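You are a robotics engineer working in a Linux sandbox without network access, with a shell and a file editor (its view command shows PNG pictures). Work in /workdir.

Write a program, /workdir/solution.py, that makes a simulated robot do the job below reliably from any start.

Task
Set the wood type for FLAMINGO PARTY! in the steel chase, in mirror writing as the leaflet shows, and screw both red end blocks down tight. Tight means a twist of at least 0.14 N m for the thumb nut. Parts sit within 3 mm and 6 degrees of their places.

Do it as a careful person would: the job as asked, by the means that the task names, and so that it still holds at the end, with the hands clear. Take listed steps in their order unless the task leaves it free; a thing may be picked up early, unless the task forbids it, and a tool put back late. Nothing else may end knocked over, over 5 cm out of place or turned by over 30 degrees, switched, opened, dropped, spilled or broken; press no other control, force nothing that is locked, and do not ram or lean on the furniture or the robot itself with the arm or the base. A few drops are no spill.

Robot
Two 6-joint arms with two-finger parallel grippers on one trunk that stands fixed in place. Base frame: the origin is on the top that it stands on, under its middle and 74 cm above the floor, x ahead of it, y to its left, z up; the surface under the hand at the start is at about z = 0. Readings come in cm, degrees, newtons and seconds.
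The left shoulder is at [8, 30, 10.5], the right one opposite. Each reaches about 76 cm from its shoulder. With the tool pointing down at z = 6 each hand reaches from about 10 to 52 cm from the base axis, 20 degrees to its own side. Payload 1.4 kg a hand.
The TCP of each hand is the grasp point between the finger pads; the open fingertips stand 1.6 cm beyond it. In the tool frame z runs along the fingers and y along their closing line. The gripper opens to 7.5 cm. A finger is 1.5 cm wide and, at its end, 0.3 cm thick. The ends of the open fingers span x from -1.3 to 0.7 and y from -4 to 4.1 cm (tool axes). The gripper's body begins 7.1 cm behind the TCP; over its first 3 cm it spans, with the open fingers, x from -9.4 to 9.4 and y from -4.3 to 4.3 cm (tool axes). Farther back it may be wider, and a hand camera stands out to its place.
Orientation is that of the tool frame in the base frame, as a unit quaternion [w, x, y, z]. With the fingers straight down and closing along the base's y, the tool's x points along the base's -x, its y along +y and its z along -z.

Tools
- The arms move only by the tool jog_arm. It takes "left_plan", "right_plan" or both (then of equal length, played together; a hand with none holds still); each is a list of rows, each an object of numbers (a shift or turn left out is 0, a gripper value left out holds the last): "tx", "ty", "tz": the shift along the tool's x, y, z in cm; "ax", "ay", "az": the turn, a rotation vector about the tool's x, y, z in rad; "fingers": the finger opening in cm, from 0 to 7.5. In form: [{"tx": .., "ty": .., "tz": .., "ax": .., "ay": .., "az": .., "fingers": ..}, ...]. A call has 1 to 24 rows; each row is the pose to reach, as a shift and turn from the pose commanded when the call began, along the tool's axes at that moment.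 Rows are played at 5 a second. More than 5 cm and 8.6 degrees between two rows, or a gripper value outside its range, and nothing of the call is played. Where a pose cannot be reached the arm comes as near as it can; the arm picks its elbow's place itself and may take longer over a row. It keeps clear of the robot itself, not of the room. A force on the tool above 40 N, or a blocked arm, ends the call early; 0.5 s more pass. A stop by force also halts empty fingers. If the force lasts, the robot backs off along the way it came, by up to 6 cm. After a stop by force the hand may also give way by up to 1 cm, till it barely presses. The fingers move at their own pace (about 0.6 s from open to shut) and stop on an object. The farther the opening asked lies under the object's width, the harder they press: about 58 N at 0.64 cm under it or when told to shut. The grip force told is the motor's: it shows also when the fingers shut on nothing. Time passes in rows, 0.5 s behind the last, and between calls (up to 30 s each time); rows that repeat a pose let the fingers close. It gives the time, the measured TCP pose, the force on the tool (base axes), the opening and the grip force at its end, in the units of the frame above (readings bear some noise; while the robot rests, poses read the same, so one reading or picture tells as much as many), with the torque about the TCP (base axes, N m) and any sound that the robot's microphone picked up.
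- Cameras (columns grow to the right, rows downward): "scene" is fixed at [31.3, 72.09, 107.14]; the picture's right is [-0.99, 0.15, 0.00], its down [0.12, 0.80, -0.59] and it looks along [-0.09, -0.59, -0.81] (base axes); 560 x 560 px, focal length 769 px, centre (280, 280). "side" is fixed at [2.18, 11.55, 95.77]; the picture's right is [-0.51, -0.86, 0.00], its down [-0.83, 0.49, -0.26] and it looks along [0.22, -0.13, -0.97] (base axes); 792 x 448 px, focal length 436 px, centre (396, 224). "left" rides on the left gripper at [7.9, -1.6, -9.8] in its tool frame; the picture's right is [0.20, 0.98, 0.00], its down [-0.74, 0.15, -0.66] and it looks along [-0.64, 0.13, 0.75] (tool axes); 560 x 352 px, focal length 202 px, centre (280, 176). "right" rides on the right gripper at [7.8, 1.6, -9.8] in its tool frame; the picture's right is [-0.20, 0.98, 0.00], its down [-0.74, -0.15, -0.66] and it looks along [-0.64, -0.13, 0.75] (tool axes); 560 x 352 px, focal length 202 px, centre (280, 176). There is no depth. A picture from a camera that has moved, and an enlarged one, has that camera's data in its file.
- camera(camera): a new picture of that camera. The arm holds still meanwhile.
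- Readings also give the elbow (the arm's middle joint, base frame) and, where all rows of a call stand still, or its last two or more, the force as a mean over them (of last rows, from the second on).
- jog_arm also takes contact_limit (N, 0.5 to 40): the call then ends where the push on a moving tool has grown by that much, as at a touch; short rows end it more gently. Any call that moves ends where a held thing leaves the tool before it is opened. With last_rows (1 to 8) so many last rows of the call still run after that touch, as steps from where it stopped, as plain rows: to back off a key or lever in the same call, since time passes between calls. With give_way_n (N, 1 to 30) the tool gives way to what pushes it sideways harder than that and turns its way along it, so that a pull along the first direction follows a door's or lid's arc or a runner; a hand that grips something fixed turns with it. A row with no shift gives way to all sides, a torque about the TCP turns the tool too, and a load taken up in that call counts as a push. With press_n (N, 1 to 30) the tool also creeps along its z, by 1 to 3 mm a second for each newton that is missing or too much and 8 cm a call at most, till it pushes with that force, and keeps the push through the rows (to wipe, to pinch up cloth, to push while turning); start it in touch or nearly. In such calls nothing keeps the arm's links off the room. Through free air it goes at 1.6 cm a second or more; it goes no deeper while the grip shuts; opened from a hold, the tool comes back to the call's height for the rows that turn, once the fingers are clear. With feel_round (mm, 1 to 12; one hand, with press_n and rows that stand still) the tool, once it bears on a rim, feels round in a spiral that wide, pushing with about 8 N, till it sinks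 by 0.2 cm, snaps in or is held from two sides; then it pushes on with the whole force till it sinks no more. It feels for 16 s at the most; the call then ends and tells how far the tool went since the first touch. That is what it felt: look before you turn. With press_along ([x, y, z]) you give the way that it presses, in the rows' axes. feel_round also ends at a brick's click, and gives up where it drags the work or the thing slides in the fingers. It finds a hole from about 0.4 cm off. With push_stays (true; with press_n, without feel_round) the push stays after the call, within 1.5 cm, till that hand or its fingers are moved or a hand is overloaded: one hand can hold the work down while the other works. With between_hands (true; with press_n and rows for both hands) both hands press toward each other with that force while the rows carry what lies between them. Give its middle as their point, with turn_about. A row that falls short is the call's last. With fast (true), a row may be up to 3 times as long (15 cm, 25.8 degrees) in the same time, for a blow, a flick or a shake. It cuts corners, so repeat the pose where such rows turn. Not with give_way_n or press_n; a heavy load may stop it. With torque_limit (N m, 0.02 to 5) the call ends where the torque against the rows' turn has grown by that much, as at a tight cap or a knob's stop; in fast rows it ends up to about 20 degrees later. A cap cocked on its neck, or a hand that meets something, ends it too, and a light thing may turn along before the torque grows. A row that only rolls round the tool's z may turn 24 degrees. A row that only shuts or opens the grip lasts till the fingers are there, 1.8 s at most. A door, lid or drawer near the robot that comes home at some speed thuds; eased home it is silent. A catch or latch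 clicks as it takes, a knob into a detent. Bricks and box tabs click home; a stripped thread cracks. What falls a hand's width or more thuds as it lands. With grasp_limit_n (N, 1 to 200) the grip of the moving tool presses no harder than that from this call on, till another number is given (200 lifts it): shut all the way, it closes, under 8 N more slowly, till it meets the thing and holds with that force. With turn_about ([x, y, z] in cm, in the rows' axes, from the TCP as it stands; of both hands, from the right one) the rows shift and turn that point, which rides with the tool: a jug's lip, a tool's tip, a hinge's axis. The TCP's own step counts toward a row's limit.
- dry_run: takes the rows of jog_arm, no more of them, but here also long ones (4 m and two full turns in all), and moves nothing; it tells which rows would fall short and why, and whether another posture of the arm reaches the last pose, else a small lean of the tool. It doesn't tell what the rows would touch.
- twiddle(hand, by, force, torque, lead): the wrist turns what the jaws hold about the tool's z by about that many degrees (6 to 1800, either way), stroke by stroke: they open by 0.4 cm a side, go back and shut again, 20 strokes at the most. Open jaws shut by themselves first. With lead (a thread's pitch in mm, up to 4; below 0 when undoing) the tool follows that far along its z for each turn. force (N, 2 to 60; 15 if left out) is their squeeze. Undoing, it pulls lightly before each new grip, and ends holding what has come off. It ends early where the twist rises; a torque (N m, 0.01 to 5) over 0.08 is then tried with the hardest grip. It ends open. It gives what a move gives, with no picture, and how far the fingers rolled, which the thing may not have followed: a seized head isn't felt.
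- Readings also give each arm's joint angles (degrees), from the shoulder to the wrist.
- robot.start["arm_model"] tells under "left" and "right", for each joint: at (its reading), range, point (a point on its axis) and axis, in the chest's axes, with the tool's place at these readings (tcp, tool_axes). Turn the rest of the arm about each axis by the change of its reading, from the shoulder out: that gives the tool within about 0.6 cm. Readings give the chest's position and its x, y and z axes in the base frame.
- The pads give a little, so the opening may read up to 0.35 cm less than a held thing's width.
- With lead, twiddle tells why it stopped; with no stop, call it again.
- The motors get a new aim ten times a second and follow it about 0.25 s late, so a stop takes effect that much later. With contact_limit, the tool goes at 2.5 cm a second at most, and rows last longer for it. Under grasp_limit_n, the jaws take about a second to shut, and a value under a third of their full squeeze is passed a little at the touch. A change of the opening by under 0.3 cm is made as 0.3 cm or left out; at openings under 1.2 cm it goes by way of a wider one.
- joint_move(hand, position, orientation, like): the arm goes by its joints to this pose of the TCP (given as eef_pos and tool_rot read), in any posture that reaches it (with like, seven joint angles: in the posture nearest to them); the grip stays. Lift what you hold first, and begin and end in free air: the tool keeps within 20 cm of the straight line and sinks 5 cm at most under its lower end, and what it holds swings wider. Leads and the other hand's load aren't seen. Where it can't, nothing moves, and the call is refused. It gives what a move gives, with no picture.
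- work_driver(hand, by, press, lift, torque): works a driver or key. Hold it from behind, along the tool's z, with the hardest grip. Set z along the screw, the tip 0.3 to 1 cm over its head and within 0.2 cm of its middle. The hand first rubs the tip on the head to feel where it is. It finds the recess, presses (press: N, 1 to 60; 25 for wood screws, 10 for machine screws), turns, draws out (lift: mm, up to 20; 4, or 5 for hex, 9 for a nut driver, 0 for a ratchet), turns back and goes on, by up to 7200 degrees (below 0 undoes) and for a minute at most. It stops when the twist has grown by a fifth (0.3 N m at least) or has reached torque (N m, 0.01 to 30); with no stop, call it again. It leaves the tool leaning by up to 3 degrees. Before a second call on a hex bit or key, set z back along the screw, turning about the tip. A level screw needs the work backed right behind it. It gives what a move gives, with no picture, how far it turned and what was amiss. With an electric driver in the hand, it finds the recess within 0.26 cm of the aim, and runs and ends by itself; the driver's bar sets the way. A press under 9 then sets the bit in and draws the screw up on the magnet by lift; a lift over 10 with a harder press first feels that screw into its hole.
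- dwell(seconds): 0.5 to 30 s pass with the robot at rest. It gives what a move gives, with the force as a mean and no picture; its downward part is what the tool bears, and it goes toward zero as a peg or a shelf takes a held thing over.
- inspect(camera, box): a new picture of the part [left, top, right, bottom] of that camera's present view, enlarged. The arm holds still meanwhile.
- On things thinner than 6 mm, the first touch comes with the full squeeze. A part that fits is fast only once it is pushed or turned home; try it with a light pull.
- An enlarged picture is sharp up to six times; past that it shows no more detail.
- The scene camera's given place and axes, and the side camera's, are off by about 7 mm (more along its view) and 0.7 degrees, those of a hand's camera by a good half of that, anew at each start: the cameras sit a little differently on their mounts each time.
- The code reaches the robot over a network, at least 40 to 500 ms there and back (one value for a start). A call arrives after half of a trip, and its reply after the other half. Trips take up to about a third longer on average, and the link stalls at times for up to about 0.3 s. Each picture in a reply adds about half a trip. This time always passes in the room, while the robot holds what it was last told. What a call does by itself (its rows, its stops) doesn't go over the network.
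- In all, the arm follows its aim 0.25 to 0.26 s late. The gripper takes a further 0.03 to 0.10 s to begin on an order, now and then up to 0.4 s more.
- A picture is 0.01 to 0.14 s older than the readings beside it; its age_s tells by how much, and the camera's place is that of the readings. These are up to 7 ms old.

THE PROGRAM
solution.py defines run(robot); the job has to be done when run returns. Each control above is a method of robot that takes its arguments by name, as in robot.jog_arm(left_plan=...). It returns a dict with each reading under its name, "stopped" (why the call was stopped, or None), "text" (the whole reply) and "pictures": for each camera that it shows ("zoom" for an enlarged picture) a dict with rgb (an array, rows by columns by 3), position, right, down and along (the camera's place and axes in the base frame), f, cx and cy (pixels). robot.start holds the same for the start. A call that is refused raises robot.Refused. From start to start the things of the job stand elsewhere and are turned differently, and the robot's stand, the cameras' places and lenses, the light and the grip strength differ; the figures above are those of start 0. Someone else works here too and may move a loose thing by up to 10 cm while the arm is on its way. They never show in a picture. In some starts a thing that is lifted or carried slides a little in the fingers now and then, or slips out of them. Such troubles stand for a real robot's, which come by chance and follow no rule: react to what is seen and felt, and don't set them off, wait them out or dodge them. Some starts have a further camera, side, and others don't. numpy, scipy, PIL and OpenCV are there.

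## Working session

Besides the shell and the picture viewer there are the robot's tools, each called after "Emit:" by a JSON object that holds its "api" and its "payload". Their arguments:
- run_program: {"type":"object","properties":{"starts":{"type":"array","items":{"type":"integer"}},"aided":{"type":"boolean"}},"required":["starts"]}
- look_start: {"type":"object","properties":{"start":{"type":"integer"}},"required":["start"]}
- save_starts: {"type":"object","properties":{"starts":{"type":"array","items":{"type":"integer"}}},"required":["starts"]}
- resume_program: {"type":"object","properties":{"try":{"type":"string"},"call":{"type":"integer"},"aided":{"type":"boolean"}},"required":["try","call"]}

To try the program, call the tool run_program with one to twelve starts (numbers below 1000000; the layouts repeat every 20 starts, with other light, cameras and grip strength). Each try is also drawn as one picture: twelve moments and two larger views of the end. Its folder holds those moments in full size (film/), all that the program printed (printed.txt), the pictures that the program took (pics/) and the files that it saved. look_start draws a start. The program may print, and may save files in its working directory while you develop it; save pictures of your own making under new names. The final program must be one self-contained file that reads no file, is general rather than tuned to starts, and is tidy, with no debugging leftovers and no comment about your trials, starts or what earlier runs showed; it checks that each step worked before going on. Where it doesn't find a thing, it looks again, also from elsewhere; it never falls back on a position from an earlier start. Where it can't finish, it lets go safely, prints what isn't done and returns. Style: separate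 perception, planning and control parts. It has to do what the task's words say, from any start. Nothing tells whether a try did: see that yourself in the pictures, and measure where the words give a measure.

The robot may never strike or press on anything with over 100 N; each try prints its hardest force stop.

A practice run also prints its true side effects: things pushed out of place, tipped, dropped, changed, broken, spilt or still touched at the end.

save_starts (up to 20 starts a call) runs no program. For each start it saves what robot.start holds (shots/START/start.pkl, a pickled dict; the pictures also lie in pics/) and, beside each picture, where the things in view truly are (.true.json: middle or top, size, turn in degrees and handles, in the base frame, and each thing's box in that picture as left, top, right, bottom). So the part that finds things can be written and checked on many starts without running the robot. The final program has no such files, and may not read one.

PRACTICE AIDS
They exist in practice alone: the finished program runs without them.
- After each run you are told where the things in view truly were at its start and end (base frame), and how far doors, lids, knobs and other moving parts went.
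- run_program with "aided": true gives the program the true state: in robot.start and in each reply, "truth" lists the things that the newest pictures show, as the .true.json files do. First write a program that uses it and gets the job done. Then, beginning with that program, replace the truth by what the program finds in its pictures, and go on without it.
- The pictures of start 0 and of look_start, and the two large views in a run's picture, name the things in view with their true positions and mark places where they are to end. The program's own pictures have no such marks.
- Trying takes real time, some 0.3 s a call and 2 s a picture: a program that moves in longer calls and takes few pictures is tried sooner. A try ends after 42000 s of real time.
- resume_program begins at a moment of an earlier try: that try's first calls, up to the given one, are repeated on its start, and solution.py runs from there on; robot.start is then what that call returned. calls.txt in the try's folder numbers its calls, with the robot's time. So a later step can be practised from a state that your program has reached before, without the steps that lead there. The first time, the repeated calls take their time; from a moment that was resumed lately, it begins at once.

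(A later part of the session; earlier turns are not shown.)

Emit:
{"api": "run_program", "payload": {"starts": [100,101,102,103,104,105,106,107,108,109]}}

```text
start 100: the program ran to its end; ended at 1532 s after 970 calls; force stops 0; side effects: none; picture: runs/038_start100/film.png
truly, at the start (base frame, cm): type chase middle [26.2, 0.7, 1.7], turned -90.0 degrees; letter block middle [21.7, -21.6, 1.8], turned -90.0 degrees; letter block middle [28.7, -16.0, 1.8], turned -90.0 degrees; letter block middle [35.7, 22.6, 1.8], turned -90.0 degrees; letter block middle [28.7, -21.6, 1.8], turned -90.0 degrees; letter block middle [38.1, 16.8, 1.8], turned 78.0 degrees; letter block middle [28.7, -27.2, 1.8], turned -90.0 degrees; letter block middle [36.6, -21.5, 1.8], turned 28.0 degrees; letter block middle [28.7, 22.6, 1.8], turned -90.0 degrees; flamingo block middle [28.7, 28.2, 1.8], turned -90.0 degrees; letter block middle [21.7, 17.0, 1.8], turned -90.0 degrees; letter block middle [22.6, -33.2, 1.6], turned 127.0 degrees; letter block middle [28.7, 17.0, 1.8], turned -90.0 degrees; letter block middle [21.7, -16.0, 1.8], turned -90.0 degrees; letter block middle [21.7, 28.2, 1.8], turned -90.0 degrees; exclamation block middle [35.7, -16.0, 1.8], turned -90.0 degrees
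truly, at the end (base frame, cm): type chase middle [26.1, 0.7, 1.7], turned -90.0 degrees; letter block middle [28.8, -7.9, 2.2], turned -90.0 degrees; letter block middle [28.8, -6.4, 2.2], turned -90.0 degrees; letter block middle [28.8, -4.6, 2.2], turned -90.0 degrees; letter block middle [28.8, -2.5, 2.2], turned -90.0 degrees; letter block middle [28.8, -0.9, 2.2], turned -90.0 degrees; letter block middle [28.8, 0.6, 2.2], turned -90.0 degrees; letter block middle [28.8, 2.5, 2.2], turned -90.0 degrees; letter block middle [28.8, 4.4, 2.2], turned -90.0 degrees; flamingo block middle [23.4, -7.7, 2.2], turned -90.0 degrees; letter block middle [23.4, -5.8, 2.2], turned -90.0 degrees; letter block middle [23.4, -4.0, 2.2], turned -90.0 degrees; letter block middle [23.4, -2.0, 2.2], turned -90.0 degrees; letter block middle [23.4, -0.2, 2.2], turned -90.0 degrees; letter block middle [23.4, 1.6, 2.2], turned -90.0 degrees; exclamation block middle [23.4, 3.2, 2.2], turned -90.0 degrees

start 101: the program ran to its end; ended at 1115 s after 840 calls; force stops 0; side effects: none; picture: runs/038_start101/film.png
truly, at the start (base frame, cm): type chase middle [31.2, 0.7, 1.7], turned -90.0 degrees; letter block middle [26.7, -21.6, 1.8], turned -90.0 degrees; letter block middle [33.7, -16.0, 1.8], turned -90.0 degrees; letter block middle [40.7, 22.6, 1.8], turned -90.0 degrees; letter block middle [33.7, -21.6, 1.8], turned -90.0 degrees; letter block middle [40.7, 17.0, 1.8], turned -90.0 degrees; letter block middle [33.7, -27.2, 1.8], turned -90.0 degrees; letter block middle [40.7, -21.6, 1.8], turned -90.0 degrees; letter block middle [33.7, 22.6, 1.8], turned -90.0 degrees; flamingo block middle [33.7, 28.2, 1.8], turned -90.0 degrees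; letter block middle [26.7, 17.0, 1.8], turned -90.0 degrees; letter block middle [23.4, -33.9, 1.5], turned -122.0 degrees; letter block middle [33.7, 17.0, 1.8], turned -90.0 degrees; letter block middle [26.7, -16.0, 1.8], turned -90.0 degrees; letter block middle [26.7, 28.2, 1.8], turned -90.0 degrees; exclamation block middle [41.5, -16.2, 1.8], turned 86.0 degrees
truly, at the end (base frame, cm): type chase middle [31.1, 0.7, 1.7], turned -90.0 degrees; letter block middle [33.7, -8.0, 2.2], turned -90.0 degrees; letter block middle [33.7, -6.4, 2.2], turned -90.0 degrees; letter block middle [28.4, -4.0, 2.2], turned -90.0 degrees; letter block middle [33.8, -2.6, 2.2], turned -90.0 degrees; letter block middle [33.8, -0.9, 2.2], turned -90.0 degrees; letter block middle [33.8, 0.6, 2.2], turned -90.0 degrees; letter block middle [33.7, 2.4, 2.2], turned -90.0 degrees; letter block middle [33.8, 4.4, 2.2], turned -90.0 degrees; flamingo block middle [28.4, -7.7, 2.2], turned -90.0 degrees; letter block middle [28.3, -5.8, 2.2], turned -90.0 degrees; letter block middle [33.8, -4.6, 2.2], turned -90.0 degrees; letter block middle [28.4, -2.1, 2.2], turned -90.0 degrees; letter block middle [28.4, -0.2, 2.2], turned -90.0 degrees; letter block middle [28.4, 1.6, 2.2], turned -90.0 degrees; exclamation block middle [28.4, 3.2, 2.2], turned -90.0 degrees

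start 102: the program ran to its end; ended at 1136 s after 819 calls; force stops 0; side effects: none; picture: runs/038_start102/film.png
truly, at the start (base frame, cm): type chase middle [26.2, 0.7, 1.7], turned -90.0 degrees; letter block middle [21.7, -21.6, 1.8], turned -90.0 degrees; letter block middle [28.7, -16.0, 1.8], turned -90.0 degrees; letter block middle [35.7, 22.6, 1.8], turned -90.0 degrees; letter block middle [28.7, -21.6, 1.8], turned -90.0 degrees; letter block middle [43.9, 9.0, 1.8], turned -99.0 degrees; letter block middle [28.7, -27.2, 1.8], turned -90.0 degrees; letter block middle [35.7, -21.6, 1.8], turned -90.0 degrees; letter block middle [28.7, 22.6, 1.8], turned -90.0 degrees; flamingo block middle [28.7, 28.2, 1.8], turned -90.0 degrees; letter block middle [21.7, 17.0, 1.8], turned -90.0 degrees; letter block middle [20.2, -28.1, 1.8], turned 158.0 degrees; letter block middle [28.7, 17.0, 1.8], turned -90.0 degrees; letter block middle [21.7, -16.0, 1.8], turned -90.0 degrees; letter block middle [21.7, 28.2, 1.8], turned -90.0 degrees; exclamation block middle [35.7, -16.0, 1.8], turned -90.0 degrees
truly, at the end (base frame, cm): type chase middle [26.1, 0.6, 1.7], turned -90.0 degrees; letter block middle [28.8, -8.0, 2.2], turned -90.0 degrees; letter block middle [28.7, -6.4, 2.2], turned -90.0 degrees; letter block middle [28.8, -4.6, 2.2], turned -90.0 degrees; letter block middle [28.8, -2.6, 2.2], turned -90.0 degrees; letter block middle [28.8, -1.0, 2.2], turned -90.0 degrees; letter block middle [28.8, 0.5, 2.2], turned -90.0 degrees; letter block middle [28.8, 2.4, 2.2], turned -90.0 degrees; letter block middle [28.8, 4.4, 2.2], turned -90.0 degrees; flamingo block middle [23.4, -7.7, 2.2], turned -90.0 degrees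; letter block middle [23.4, -5.9, 2.2], turned -90.0 degrees; letter block middle [23.4, -4.0, 2.2], turned -90.0 degrees; letter block middle [23.4, -2.1, 2.2], turned -90.0 degrees; letter block middle [23.4, -0.2, 2.2], turned -90.0 degrees; letter block middle [23.4, 1.6, 2.2], turned -90.0 degrees; exclamation block middle [23.4, 3.1, 2.2], turned -90.0 degrees

start 103: the program ran to its end; ended at 1177 s after 856 calls; force stops 0; side effects: none; picture: runs/038_start103/film.png
truly, at the start (base frame, cm): type chase middle [31.2, 0.7, 1.7], turned -90.0 degrees; letter block middle [26.7, -21.6, 1.8], turned -90.0 degrees; letter block middle [33.7, -16.0, 1.8], turned -90.0 degrees; letter block middle [40.7, 22.6, 1.8], turned -90.0 degrees; letter block middle [33.7, -21.6, 1.8], turned -90.0 degrees; letter block middle [47.9, 10.0, 1.8], turned 25.0 degrees; letter block middle [36.3, -28.4, 1.8], turned -163.0 degrees; letter block middle [40.7, -21.6, 1.8], turned -90.0 degrees; letter block middle [33.7, 22.6, 1.8], turned -90.0 degrees; flamingo block middle [33.7, 28.2, 1.8], turned -90.0 degrees; letter block middle [26.7, 17.0, 1.8], turned -90.0 degrees; letter block middle [22.6, -27.0, 1.8], turned 45.0 degrees; letter block middle [33.7, 17.0, 1.8], turned -90.0 degrees; letter block middle [26.7, -16.0, 1.8], turned -90.0 degrees; letter block middle [26.7, 28.2, 1.8], turned -90.0 degrees; exclamation block middle [40.7, -16.0, 1.8], turned -90.0 degrees
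truly, at the end (base frame, cm): type chase middle [31.1, 0.7, 1.7], turned -90.0 degrees; letter block middle [33.7, -7.9, 2.2], turned -90.0 degrees; letter block middle [33.7, -6.3, 2.2], turned -90.0 degrees; letter block middle [33.7, -4.5, 2.2], turned -90.0 degrees; letter block middle [33.7, -2.5, 2.2], turned -90.0 degrees; letter block middle [33.8, -0.9, 2.2], turned 90.0 degrees; letter block middle [33.8, 0.6, 2.2], turned -90.0 degrees; letter block middle [33.7, 2.5, 2.2], turned -90.0 degrees; letter block middle [33.8, 4.4, 2.2], turned -90.0 degrees; flamingo block middle [28.4, -7.7, 2.2], turned -90.0 degrees; letter block middle [28.4, -5.8, 2.2], turned -90.0 degrees; letter block middle [28.4, -3.9, 2.2], turned -90.0 degrees; letter block middle [28.4, -2.0, 2.2], turned -90.0 degrees; letter block middle [28.4, -0.2, 2.2], turned -90.0 degrees; letter block middle [28.4, 1.7, 2.2], turned -90.0 degrees; exclamation block middle [28.3, 3.2, 2.2], turned -90.0 degrees

start 104: the program ran to its end; ended at 1212 s after 804 calls; force stops 0; side effects: none; picture: runs/038_start104/film.png
truly, at the start (base frame, cm): type chase middle [26.8, -4.4, 1.7], turned -90.0 degrees; letter block middle [22.2, -26.7, 1.8], turned -90.0 degrees; letter block middle [29.2, -21.1, 1.8], turned -90.0 degrees; letter block middle [36.4, 17.5, 1.8], turned -90.0 degrees; letter block middle [29.2, -26.7, 1.8], turned -90.0 degrees; letter block middle [36.4, 11.9, 1.8], turned -90.0 degrees; letter block middle [29.2, -32.3, 1.8], turned -90.0 degrees; letter block middle [36.2, -26.7, 1.8], turned -90.0 degrees; letter block middle [29.4, 17.5, 1.8], turned -90.0 degrees; flamingo block middle [29.4, 23.1, 1.8], turned -90.0 degrees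; letter block middle [22.4, 11.9, 1.8], turned -90.0 degrees; letter block middle [12.6, -36.8, 1.2], turned 124.0 degrees; letter block middle [29.4, 11.9, 1.8], turned -90.0 degrees; letter block middle [22.2, -21.1, 1.8], turned -90.0 degrees; letter block middle [22.4, 23.1, 1.8], turned -90.0 degrees; exclamation block middle [36.2, -21.1, 1.8], turned -90.0 degrees
truly, at the end (base frame, cm): type chase middle [26.7, -4.4, 1.7], turned -90.0 degrees; letter block middle [29.3, -13.1, 2.2], turned -90.0 degrees; letter block middle [29.3, -11.5, 2.2], turned -90.0 degrees; letter block middle [29.4, -9.7, 2.2], turned -90.0 degrees; letter block middle [29.3, -7.7, 2.2], turned -90.0 degrees; letter block middle [29.4, -6.0, 2.2], turned -90.0 degrees; letter block middle [29.4, -4.5, 2.2], turned -90.0 degrees; letter block middle [29.4, -2.7, 2.2], turned -90.0 degrees; letter block middle [29.4, -0.7, 2.2], turned -90.0 degrees; flamingo block middle [24.0, -12.8, 2.2], turned -90.0 degrees; letter block middle [23.9, -10.9, 2.2], turned -90.0 degrees; letter block middle [23.9, -9.1, 2.2], turned -90.0 degrees; letter block middle [24.0, -7.1, 2.2], turned -90.0 degrees; letter block middle [24.0, -5.3, 2.2], turned -90.0 degrees; letter block middle [24.0, -3.5, 2.2], turned -90.0 degrees; exclamation block middle [24.0, -1.9, 2.2], turned -90.0 degrees

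start 105: the program ran to its end; ended at 1223 s after 847 calls; force stops 0; side effects: none; picture: runs/038_start105/film.png
truly, at the start (base frame, cm): type chase middle [31.2, -4.3, 1.7], turned -90.0 degrees; letter block middle [26.7, -26.6, 1.8], turned -90.0 degrees; letter block middle [33.7, -21.0, 1.8], turned -90.0 degrees; letter block middle [40.7, 17.6, 1.8], turned -90.0 degrees; letter block middle [33.7, -26.6, 1.8], turned -90.0 degrees; letter block middle [40.7, 12.0, 1.8], turned -90.0 degrees; letter block middle [33.7, -32.2, 1.8], turned -90.0 degrees; letter block middle [40.7, -26.6, 1.8], turned -90.0 degrees; letter block middle [33.7, 17.6, 1.8], turned -90.0 degrees; flamingo block middle [33.7, 23.2, 1.8], turned -90.0 degrees; letter block middle [26.7, 12.0, 1.8], turned -90.0 degrees; letter block middle [17.9, -32.9, 1.2], turned -7.0 degrees; letter block middle [33.7, 12.0, 1.8], turned -90.0 degrees; letter block middle [26.7, -21.0, 1.8], turned -90.0 degrees; letter block middle [26.7, 23.2, 1.8], turned -90.0 degrees; exclamation block middle [40.7, -21.0, 1.8], turned -90.0 degrees
truly, at the end (base frame, cm): type chase middle [31.1, -4.3, 1.7], turned -90.0 degrees; letter block middle [33.8, -12.9, 2.2], turned -90.0 degrees; letter block middle [33.8, -11.3, 2.2], turned -90.0 degrees; letter block middle [33.8, -9.6, 2.2], turned -90.0 degrees; letter block middle [33.8, -7.5, 2.2], turned -90.0 degrees; letter block middle [33.8, -5.9, 2.2], turned -90.0 degrees; letter block middle [33.8, -4.4, 2.2], turned -90.0 degrees; letter block middle [33.8, -2.5, 2.2], turned -90.0 degrees; letter block middle [33.8, -0.6, 2.2], turned -90.0 degrees; flamingo block middle [28.4, -12.7, 2.2], turned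 -90.0 degrees; letter block middle [28.4, -10.8, 2.2], turned -90.0 degrees; letter block middle [28.4, -8.9, 2.2], turned -90.0 degrees; letter block middle [28.4, -7.0, 2.2], turned -90.0 degrees; letter block middle [28.4, -5.2, 2.2], turned -90.0 degrees; letter block middle [28.4, -3.3, 2.2], turned -90.0 degrees; exclamation block middle [28.4, -1.8, 2.2], turned -90.0 degrees

start 106: the program ran to its end; ended at 1074 s after 782 calls; force stops 0; side effects: none; picture: runs/038_start106/film.png
truly, at the start (base frame, cm): type chase middle [31.2, -4.3, 1.7], turned -90.0 degrees; letter block middle [26.7, -26.6, 1.8], turned -90.0 degrees; letter block middle [33.3, -19.9, 1.8], turned -99.0 degrees; letter block middle [40.7, 17.6, 1.8], turned -90.0 degrees; letter block middle [33.7, -26.6, 1.8], turned -90.0 degrees; letter block middle [48.0, 6.3, 1.8], turned 163.0 degrees; letter block middle [33.7, -32.2, 1.8], turned -90.0 degrees; letter block middle [40.7, -26.6, 1.8], turned -90.0 degrees; letter block middle [33.7, 17.6, 1.8], turned -90.0 degrees; flamingo block middle [33.7, 23.2, 1.8], turned -90.0 degrees; letter block middle [26.7, 12.0, 1.8], turned -90.0 degrees; letter block middle [25.9, -38.8, 1.5], turned 174.0 degrees; letter block middle [33.7, 12.0, 1.8], turned -90.0 degrees; letter block middle [26.7, -21.0, 1.8], turned -90.0 degrees; letter block middle [26.7, 23.2, 1.8], turned -90.0 degrees; exclamation block middle [40.7, -21.0, 1.8], turned -90.0 degrees
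truly, at the end (base frame, cm): type chase middle [31.1, -4.3, 1.7], turned -90.0 degrees; letter block middle [33.7, -12.9, 2.2], turned -90.0 degrees; letter block middle [33.7, -11.3, 2.2], turned -90.0 degrees; letter block middle [28.4, -9.0, 2.2], turned -90.0 degrees; letter block middle [33.7, -7.5, 2.2], turned -90.0 degrees; letter block middle [33.8, -5.9, 2.2], turned 90.0 degrees; letter block middle [33.8, -4.4, 2.2], turned -90.0 degrees; letter block middle [33.7, -2.5, 2.2], turned -90.0 degrees; letter block middle [33.8, -0.6, 2.2], turned -90.0 degrees; flamingo block middle [28.3, -12.7, 2.2], turned -90.0 degrees; letter block middle [28.4, -10.8, 2.2], turned -90.0 degrees; letter block middle [33.8, -9.6, 2.2], turned -90.0 degrees; letter block middle [28.4, -7.0, 2.2], turned -90.0 degrees; letter block middle [28.4, -5.2, 2.2], turned -90.0 degrees; letter block middle [28.4, -3.3, 2.2], turned -90.0 degrees; exclamation block middle [28.3, -1.8, 2.2], turned -90.0 degrees

start 107: the program ran to its end; ended at 1342 s after 815 calls; force stops 0; side effects: none; picture: runs/038_start107/film.png
truly, at the start (base frame, cm): type chase middle [31.9, -9.1, 1.7], turned -90.0 degrees; letter block middle [26.2, -30.0, 1.8], turned 20.0 degrees; letter block middle [34.3, -25.8, 1.8], turned -90.0 degrees; letter block middle [41.4, 12.8, 1.8], turned -90.0 degrees; letter block middle [34.3, -31.4, 1.8], turned -90.0 degrees; letter block middle [41.4, 7.2, 1.8], turned -90.0 degrees; letter block middle [34.3, -37.0, 1.8], turned -90.0 degrees; letter block middle [41.3, -31.4, 1.8], turned -90.0 degrees; letter block middle [34.4, 12.8, 1.8], turned -90.0 degrees; flamingo block middle [34.4, 18.4, 1.8], turned -90.0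 degrees; letter block middle [27.4, 7.3, 1.8], turned -90.0 degrees; letter block middle [18.1, -42.6, 1.2], turned 28.0 degrees; letter block middle [34.4, 7.2, 1.8], turned -90.0 degrees; letter block middle [27.3, -25.7, 1.8], turned -90.0 degrees; letter block middle [27.4, 18.5, 1.8], turned -90.0 degrees; exclamation block middle [41.3, -25.8, 1.8], turned -90.0 degrees
truly, at the end (base frame, cm): type chase middle [31.7, -9.1, 1.7], turned -90.0 degrees; letter block middle [34.4, -17.7, 2.2], turned -90.0 degrees; letter block middle [34.4, -16.1, 2.2], turned -90.0 degrees; letter block middle [34.4, -14.3, 2.2], turned -90.0 degrees; letter block middle [34.4, -12.3, 2.2], turned -90.0 degrees; letter block middle [34.4, -10.7, 2.2], turned -90.0 degrees; letter block middle [34.4, -9.2, 2.2], turned -90.0 degrees; letter block middle [34.4, -7.3, 2.2], turned -90.0 degrees; letter block middle [34.4, -5.4, 2.2], turned -90.0 degrees; flamingo block middle [29.0, -17.4, 2.2], turned -90.0 degrees; letter block middle [29.0, -15.6, 2.2], turned -90.0 degrees; letter block middle [29.0, -13.7, 2.2], turned -90.0 degrees; letter block middle [29.0, -11.8, 2.2], turned -90.0 degrees; letter block middle [29.0, -10.0, 2.2], turned -90.0 degrees; letter block middle [29.0, -8.1, 2.2], turned -90.0 degrees; exclamation block middle [29.0, -6.6, 2.2], turned -90.0 degrees

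start 108: the program ran to its end; ended at 1206 s after 889 calls; force stops 0; side effects: none; picture: runs/038_start108/film.png
truly, at the start (base frame, cm): type chase middle [31.2, -4.3, 1.7], turned -90.0 degrees; letter block middle [26.7, -26.6, 1.8], turned -90.0 degrees; letter block middle [33.7, -21.0, 1.8], turned -90.0 degrees; letter block middle [40.7, 17.6, 1.8], turned -90.0 degrees; letter block middle [33.7, -26.6, 1.8], turned -90.0 degrees; letter block middle [40.7, 12.0, 1.8], turned -90.0 degrees; letter block middle [33.7, -32.2, 1.8], turned -90.0 degrees; letter block middle [40.7, -26.6, 1.8], turned -90.0 degrees; letter block middle [33.7, 17.6, 1.8], turned -90.0 degrees; flamingo block middle [33.7, 23.2, 1.8], turned -90.0 degrees; letter block middle [26.7, 12.0, 1.8], turned -90.0 degrees; letter block middle [19.9, -35.6, 1.4], turned -90.0 degrees; letter block middle [33.7, 12.0, 1.8], turned -90.0 degrees; letter block middle [26.7, -21.0, 1.8], turned -90.0 degrees; letter block middle [26.7, 23.2, 1.8], turned -90.0 degrees; exclamation block middle [40.7, -21.0, 1.8], turned -90.0 degrees
truly, at the end (base frame, cm): type chase middle [31.1, -4.3, 1.7], turned -90.0 degrees; letter block middle [33.8, -12.9, 2.2], turned -90.0 degrees; letter block middle [33.8, -11.3, 2.2], turned -90.0 degrees; letter block middle [33.8, -9.5, 2.2], turned -90.0 degrees; letter block middle [33.8, -7.5, 2.2], turned -90.0 degrees; letter block middle [33.8, -5.9, 2.2], turned -90.0 degrees; letter block middle [33.8, -4.4, 2.2], turned -90.0 degrees; letter block middle [33.8, -2.5, 2.2], turned -90.0 degrees; letter block middle [33.9, -0.6, 2.2], turned -90.0 degrees; flamingo block middle [28.4, -12.7, 2.2], turned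 -90.0 degrees; letter block middle [28.4, -10.8, 2.2], turned -90.0 degrees; letter block middle [28.4, -8.9, 2.2], turned -90.0 degrees; letter block middle [28.4, -7.0, 2.2], turned -90.0 degrees; letter block middle [28.4, -5.1, 2.2], turned -90.0 degrees; letter block middle [28.4, -3.3, 2.2], turned -90.0 degrees; exclamation block middle [28.4, -1.8, 2.2], turned -90.0 degrees

start 109: the program ran to its end; ended at 1386 s after 810 calls; force stops 0; side effects: none; picture: runs/038_start109/film.png
truly, at the start (base frame, cm): type chase middle [31.2, -4.3, 1.7], turned -90.0 degrees; letter block middle [26.7, -26.6, 1.8], turned -90.0 degrees; letter block middle [33.7, -21.0, 1.8], turned -90.0 degrees; letter block middle [40.7, 17.6, 1.8], turned -90.0 degrees; letter block middle [33.7, -26.6, 1.8], turned -90.0 degrees; letter block middle [40.7, 12.0, 1.8], turned -90.0 degrees; letter block middle [33.7, -32.2, 1.8], turned -90.0 degrees; letter block middle [40.7, -26.6, 1.8], turned -90.0 degrees; letter block middle [33.7, 17.6, 1.8], turned -90.0 degrees; flamingo block middle [33.7, 23.2, 1.8], turned -90.0 degrees; letter block middle [26.7, 12.0, 1.8], turned -90.0 degrees; letter block middle [16.7, -33.9, 1.2], turned -78.0 degrees; letter block middle [33.7, 12.0, 1.8], turned -90.0 degrees; letter block middle [26.7, -21.0, 1.8], turned -90.0 degrees; letter block middle [26.7, 23.2, 1.8], turned -90.0 degrees; exclamation block middle [40.7, -21.0, 1.8], turned -90.0 degrees
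truly, at the end (base frame, cm): type chase middle [31.1, -4.4, 1.7], turned -90.0 degrees; letter block middle [33.8, -13.0, 2.2], turned -90.0 degrees; letter block middle [33.8, -11.4, 2.2], turned -90.0 degrees; letter block middle [33.8, -9.6, 2.2], turned -90.0 degrees; letter block middle [33.8, -7.6, 2.2], turned -90.0 degrees; letter block middle [33.8, -6.0, 2.2], turned -90.0 degrees; letter block middle [33.8, -4.5, 2.2], turned -90.0 degrees; letter block middle [33.8, -2.6, 2.2], turned -90.0 degrees; letter block middle [33.8, -0.6, 2.2], turned -90.0 degrees; flamingo block middle [28.4, -12.7, 2.2], turned -90.0 degrees; letter block middle [28.4, -10.8, 2.2], turned -90.0 degrees; letter block middle [28.4, -9.0, 2.2], turned -90.0 degrees; letter block middle [28.4, -7.1, 2.2], turned -90.0 degrees; letter block middle [28.4, -5.2, 2.2], turned -90.0 degrees; letter block middle [28.4, -3.4, 2.2], turned -90.0 degrees; exclamation block middle [28.4, -1.9, 2.2], turned -90.0 degrees
Stopped: the thumb nut can't be found.
Not in place or not tight: thumb nut
```

View /workdir/runs/038_start109/film.png

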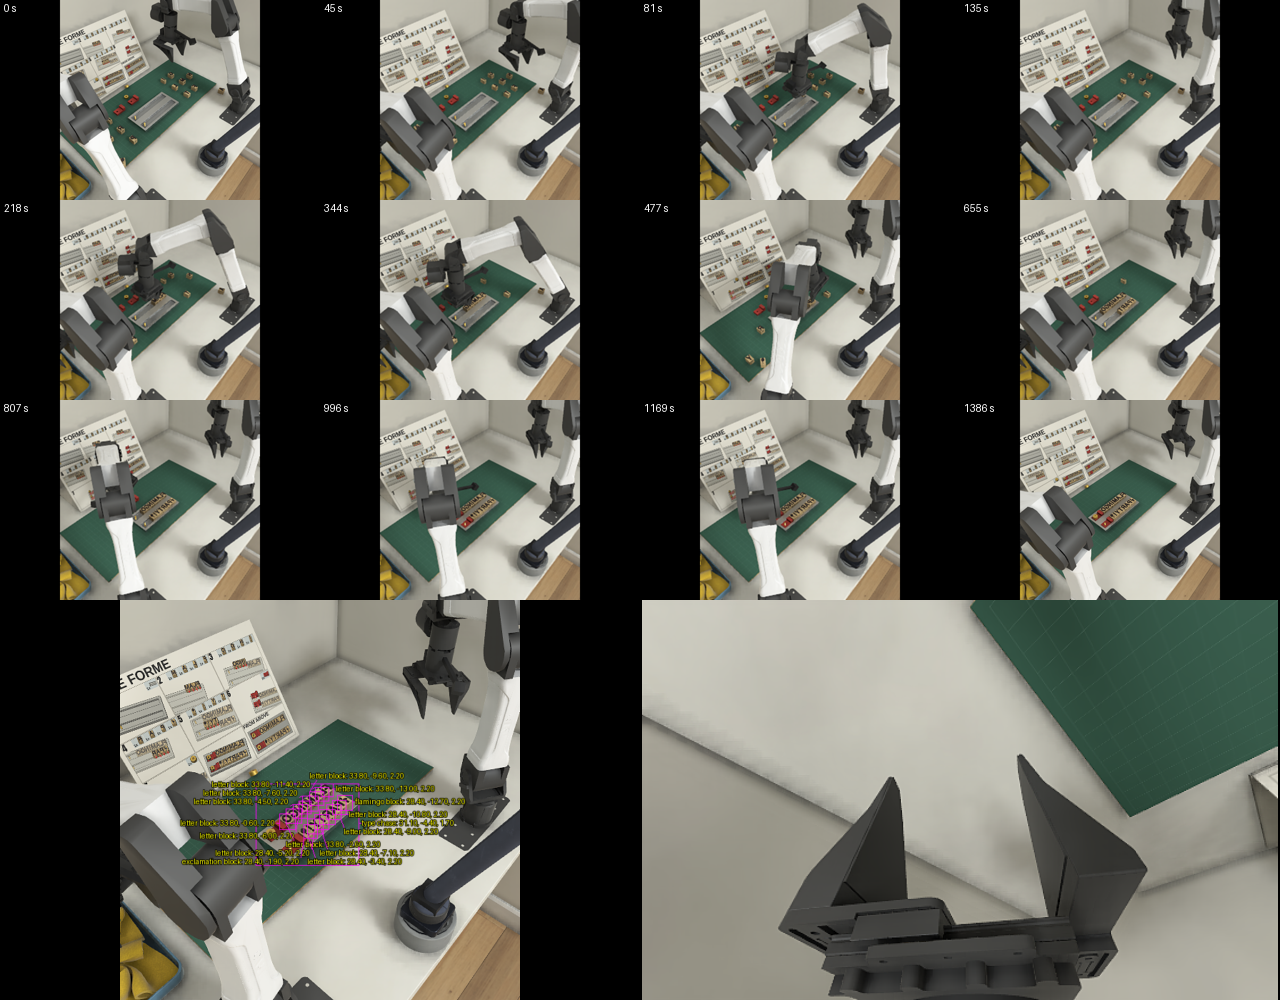

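```bash
cd /workdir/runs/038_start109; ls; ls film; ls pics | wc -l; ls pics | tail -5; tail -130 calls.txt | cut -c1-160
```

```text
calls.txt
film
film.png
pics
printed.txt
solution.py
00_0s.png
01_45s.png
02_81s.png
03_135s.png
04_218s.png
05_344s.png
06_477s.png
07_655s.png
08_807s.png
09_996s.png
10_1169s.png
11_1386s.png
474
866_right.png
869_right.json
869_right.png
872_right.json
872_right.png
681 1155.1 s jog_arm
682 1156.8 s jog_arm
683 1158.2 s jog_arm
684 1163.9 s jog_arm
685 1165.5 s jog_arm
686 1166.9 s jog_arm
687 1168.6 s jog_arm
688 1173.8 s jog_arm
689 1175.4 s jog_arm
690 1176.8 s jog_arm
691 1182.4 s jog_arm
692 1183.8 s jog_arm
693 1185.2 s jog_arm
694 1186.9 s jog_arm
695 1188.4 s jog_arm
696 1193.7 s jog_arm
697 1195.1 s jog_arm
698 1196.5 s jog_arm
699 1202.2 s jog_arm
700 1203.5 s jog_arm
701 1205.1 s jog_arm
702 1206.5 s jog_arm
703 1208.1 s jog_arm
704 1213.6 s jog_arm
705 1215.2 s jog_arm
706 1216.7 s jog_arm
707 1217.2 s camera
708 1218.1 s inspect
709 1224.3 s jog_arm
710 1225.9 s jog_arm
711 1227.5 s jog_arm
712 1232.5 s jog_arm
713 1234.1 s jog_arm
714 1235.6 s jog_arm
715 1241.1 s jog_arm
716 1242.7 s jog_arm
717 1244.1 s jog_arm
718 1245.5 s jog_arm
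719 1246.9 s jog_arm
720 1248.5 s jog_arm
721 1251.7 s jog_arm
722 1253.1 s jog_arm
723 1254.7 s jog_arm
724 1255.2 s camera
725 1255.9 s inspect
726 1259.8 s jog_arm
727 1261.4 s jog_arm
728 1263.0 s jog_arm
729 1264.4 s jog_arm
730 1266.0 s jog_arm
731 1267.5 s jog_arm
732 1267.9 s camera
733 1268.7 s inspect
734 1270.6 s jog_arm
735 1274.7 s jog_arm
736 1275.3 s dry_run
737 1276.4 s joint_move
738 1279.8 s jog_arm
739 1280.4 s camera
740 1281.2 s inspect
741 1286.4 s jog_arm
742 1287.0 s camera
743 1287.8 s camera
744 1288.6 s dry_run
745 1289.9 s joint_move
746 1293.5 s jog_arm
747 1294.0 s camera
748 1294.8 s dry_run
749 1297.0 s jog_arm
750 1297.5 s camera
751 1298.3 s inspect
752 1300.3 s dry_run
753 1303.3 s jog_arm
754 1303.9 s camera
755 1304.8 s dry_run
756 1307.5 s jog_arm
757 1307.9 s camera
758 1308.7 s inspect
759 1310.4 s dry_run
760 1312.6 s jog_arm
761 1313.1 s camera
762 1316.6 s jog_arm
763 1317.1 s dry_run
764 1318.4 s joint_move
765 1322.5 s jog_arm
766 1323.1 s camera
767 1323.9 s dry_run
768 1326.7 s jog_arm
769 1327.2 s camera
770 1328.0 s dry_run
771 1330.2 s jog_arm
772 1330.8 s camera
773 1331.5 s dry_run
774 1334.5 s jog_arm
775 1335.1 s camera
776 1339.1 s jog_arm
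777 1339.6 s dry_run
778 1340.8 s joint_move
779 1343.1 s jog_arm
780 1343.5 s camera
781 1344.3 s dry_run
782 1346.5 s jog_arm
783 1347.1 s camera
784 1347.8 s dry_run
785 1348.3 s dry_run
786 1351.1 s jog_arm
787 1351.6 s camera
788 1354.2 s jog_arm
789 1354.7 s dry_run
790 1355.9 s joint_move
791 1358.1 s jog_arm
792 1358.5 s camera
793 1359.4 s dry_run
794 1362.1 s jog_arm
795 1362.7 s camera
796 1363.5 s dry_run
797 1367.1 s jog_arm
798 1367.6 s camera
799 1370.7 s jog_arm
800 1371.3 s dry_run
801 1372.5 s joint_move
802 1374.4 s jog_arm
803 1375.0 s camera
804 1375.7 s dry_run
805 1377.9 s jog_arm
806 1378.6 s camera
807 1379.5 s dry_run
808 1382.6 s jog_arm
809 1383.1 s camera
810 1385.6 s jog_arm
```

```bash
cd /workdir/dev; cat src/p5.py; ls /workdir/runs/038_start109/pics | grep png | tail -70 | tr '\n' ' '
```

```text
# ======================================================================================
# Looking around
# ======================================================================================

class Scout:
    """Takes the cameras where they are needed and keeps the bench's model up to date."""
    FIRST_SIGHTS = {'left': ((-8, 25), (3, 22), (2, 6)), 'right': ((-9, -27), (3, -22), (0, -5))}
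    MORE_SIGHTS = [(x, y) for y in (0, -14, 14, -28, 28, -42) for x in (-6, 10, -20)]

    def __init__(self, arms, eyes, planner, bench):
        self.arms, self.eyes, self.planner, self.bench = arms, eyes, planner, bench
        self.chase_lost = True
        self.chase_seen = False     # in the last view

    def get_bearings(self):
        """Lets each hand learn where it is, over its half of the mat, and finds the chase."""
        for side in SIDES:
            self.eyes.take_in(side, self.eyes.robot.start['pictures'][side])
        for side in SIDES:
            sights, sightings = self.FIRST_SIGHTS[side], {-1: [], 1: []}
            for count, sight in enumerate([*sights, *self.MORE_SIGHTS]):
                if (count < len(sights) or sightings) and self.look_at(np.array(sight), [side]):
                    self.eyes.check_fingertips(self.arms.hands[side], sightings)
        if self.chase_lost:
            self.look_for_chase()

    def look_for_chase(self):
        self.chase_lost = True
        if not self.search(lambda: not self.chase_lost, [(0, 0)]):
            raise GiveUp("the chase can't be found")

    def go_over(self, point, sides=SIDES, earlier=()):
        """Takes a hand's camera over a point, on another side of it than those earlier views.

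        Gives that hand's side, or None if none gets there.
        """
        def cost(side, rank, pose):
            effort = 3 * self.planner.awkwardness(side, pose) + (side != self.arms.busy_side)
            if not earlier:
                return effort + rank
            ray = unit((pose @ self.arms.hands[side].model.mount)[:3, 3] - np.r_[point[:2], 0])
            change = min(np.linalg.norm(unit(ray[:2]) - unit(view.pose[:2, 3] - point[:2])) for view in earlier)
            return effort - 6 * change + 15 * abs(ray[2] - 0.83)

        options = [(side, rank, pose) for side in sides
                   for rank, pose in enumerate(self.planner.viewpoints(side, point)[:None if earlier else 4])]
        for side, _, pose in sorted(options, key=lambda option: cost(*option))[:12]:
            hand = self.arms.use(side)
            if hand.can_reach(pose):
                hand.rise()
                hand.travel(pose, fingers=None if hand.is_shut else 7.5)
                return side
        return None

    def look_at(self, point, sides=SIDES):
        """Notes what a hand's camera sees from over a point. False if none gets there."""
        side = self.go_over(point, sides)
        if side is not None:
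            self.survey(side, near=point)
        return side is not None

    def walk_round(self, point):
        """Views of a point from up to three sides; each is given while the camera is still there."""
        views = []
        for _ in range(3):
            side = self.go_over(point, earlier=views)
            if side is not None:
                views.append(self.look(side))
                yield views[-1]

    def examine(self, part):
        """Finds out how a part lies that has gone astray, or that it isn't there."""
        closeups = [self.eyes.closeup(part.centre, part.shape.radius + 2, 40)
                    for view in self.walk_round(part.centre) if view.located]
        self.bench.forget(part)
        if closeups:
            found = reconstruct(closeups, self.bench, part)
            if any(is_new(closeup, found, self.bench.fixed()) for closeup in closeups):
                self.bench.note(found)

    def see_seated(self, shape, place):
        """The part at that place in the chase as the last view has it, or None if it isn't there."""
        pose = self.bench.chase @ place
        closeup = self.eyes.closeup(apply(pose, shape.middle), shape.radius + 0.4, 70)
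        part = fit_seated(behind_type(closeup, self.bench, shape, pose), shape, pose)
        highest = NUT_START + 0.25 if shape is NUT else CHASE_FLOOR + 0.4
        fits = part.quality > SEATED_FIT[shape.body] and part.pose[2, 3] < highest and tilt_of(part.pose) < 8
        return part if fits else None

    def proofread(self):
        """Checks the rows that are still open. False if that has brought up more to do."""
        bench = self.bench
        rows = [row for row in map(bench.row, ROW_X) if row and row[-1][0] is not END_BLOCK]
        doubtful = sum(rows, [])
        if not doubtful:
            return True
        for view in self.walk_round(apply(bench.chase, np.mean([place[:3, 3] for _, place in doubtful], 0))):
            doubtful = [entry for entry in doubtful if not (view.located and self.see_seated(*entry))]
            if not doubtful:
                return True
        self.look_at(apply(bench.chase, doubtful[0][1][:3, 3]))     # something may just lie on top
        for row in [] if bench.strays() else rows:
            while row and any(entry is row[-1] for entry in doubtful):
                bench.unbook(row.pop())
        return not bench.strays()

    def look(self, camera):
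        """A new view, which also tells where the chase stands now."""
        view, bench = self.eyes.look(camera), self.bench
        pose = None
        if camera in SIDES and view.located:
            pose = find_chase(view) if self.chase_lost else fit_chase(view, bench.chase)
        self.chase_seen = pose is not None
        if self.chase_seen:
            bench.chase, self.chase_lost = pose, False
        return view

    def survey(self, camera, near=None, but=None):
        """Looks through a camera and brings the list of loose parts up to date.

        Doubtful parts near the given point are made out anew.
        """
        view, bench = self.look(camera), self.bench

        def plain(point):
            if camera in SIDES and self.arms.hands[camera].is_shut:
                load = apply(self.arms.hands[camera].pose, Z * FINGER_REACH)
                if np.linalg.norm(view.project(point) - view.project(load)) < 3.5 * view.scale(load):
                    return False
            return view.shows(point, 1.5) and view.scale(point) > 4.5 and view.elevation(point) > 33

        for part in bench.loose:
            if part is not but and plain(part.centre) and view.located:
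                close = near is not None and np.linalg.norm(part.centre[:2] - near[:2]) < 9
                if camera in SIDES and is_gone(view, part) or close and bench.is_doubtful(part):
                    bench.forget(part)
        for colour, shapes in SHAPES_BY_COLOUR.items():
            for point in spots(view, colour, bench.parts())[:10]:
                if plain(point) and all(np.linalg.norm(part.centre[:2] - point[:2]) > 1.2 for part in bench.loose):
                    closeup = self.eyes.closeup(point, shapes[0].radius + 0.6, 32)
                    part = recognise(closeup, bench, colour, point)
                    if part.quality > 0.45 and is_new(closeup, part, bench.fixed()):
                        bench.note(part)

    def search(self, found, hints=()):
        """Looks from more and more places, first at the hinted ones, till found() holds."""
        fixed_cameras = [camera for camera in self.eyes.robot.start['pictures'] if camera not in SIDES]
        for sight in [*hints, *fixed_cameras, *self.MORE_SIGHTS]:
            if found():
                break
            if isinstance(sight, str):
                self.arms.park()
                self.survey(sight)
            else:
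                self.look_at(np.array(sight))
        return found()

    def find(self, shape, last_seen):
        """Makes sure that a loose part of that kind is known."""
        bench, visited = self.bench, []

        def found():
            while not bench.of_kind(shape):
                unclear = [part for part in bench.loose if part.shape.body == shape.body and bench.is_doubtful(part)
                           and all(np.linalg.norm(part.centre - place) > 2 for place in visited)]
                if not unclear:
                    return False
                visited.append(min(unclear, key=lambda part: abs(part.shape.width - shape.width)).centre)
                self.look_at(visited[-1])
            return True

        if last_seen is not None and len(bench.of_kind(shape)) < bench.wanted(shape):
            self.look_at(last_seen)
        if not self.search(found):
            raise GiveUp(f"the {shape.name} can't be found")


575_zoom.png 576_zoom.png 580_left.png 581_zoom.png 588_left.png 589_zoom.png 595_left.png 596_zoom.png 601_left.png 602_zoom.png 605_left.png 606_zoom.png 607_zoom.png 608_zoom.png 609_zoom.png 610_zoom.png 611_zoom.png 612_zoom.png 619_right.png 620_zoom.png 627_right.png 628_zoom.png 633_right.png 634_zoom.png 639_right.png 640_zoom.png 645_right.png 646_zoom.png 655_right.png 656_zoom.png 662_right.png 663_zoom.png 667_right.png 668_zoom.png 672_left.png 673_zoom.png 700_left.png 701_zoom.png 735_left.png 736_zoom.png 768_left.png 769_zoom.png 786_left.png 787_zoom.png 794_left.png 795_zoom.png 801_right.png 802_zoom.png 804_scene.png 805_side.png 809_right.png 812_right.png 813_zoom.png 816_right.png 819_right.png 820_zoom.png 823_right.png 828_left.png 831_left.png 834_left.png 837_left.png 842_right.png 845_right.png 849_right.png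 855_left.png 858_left.png 861_left.png 866_right.png 869_right.png 872_right.png 
```

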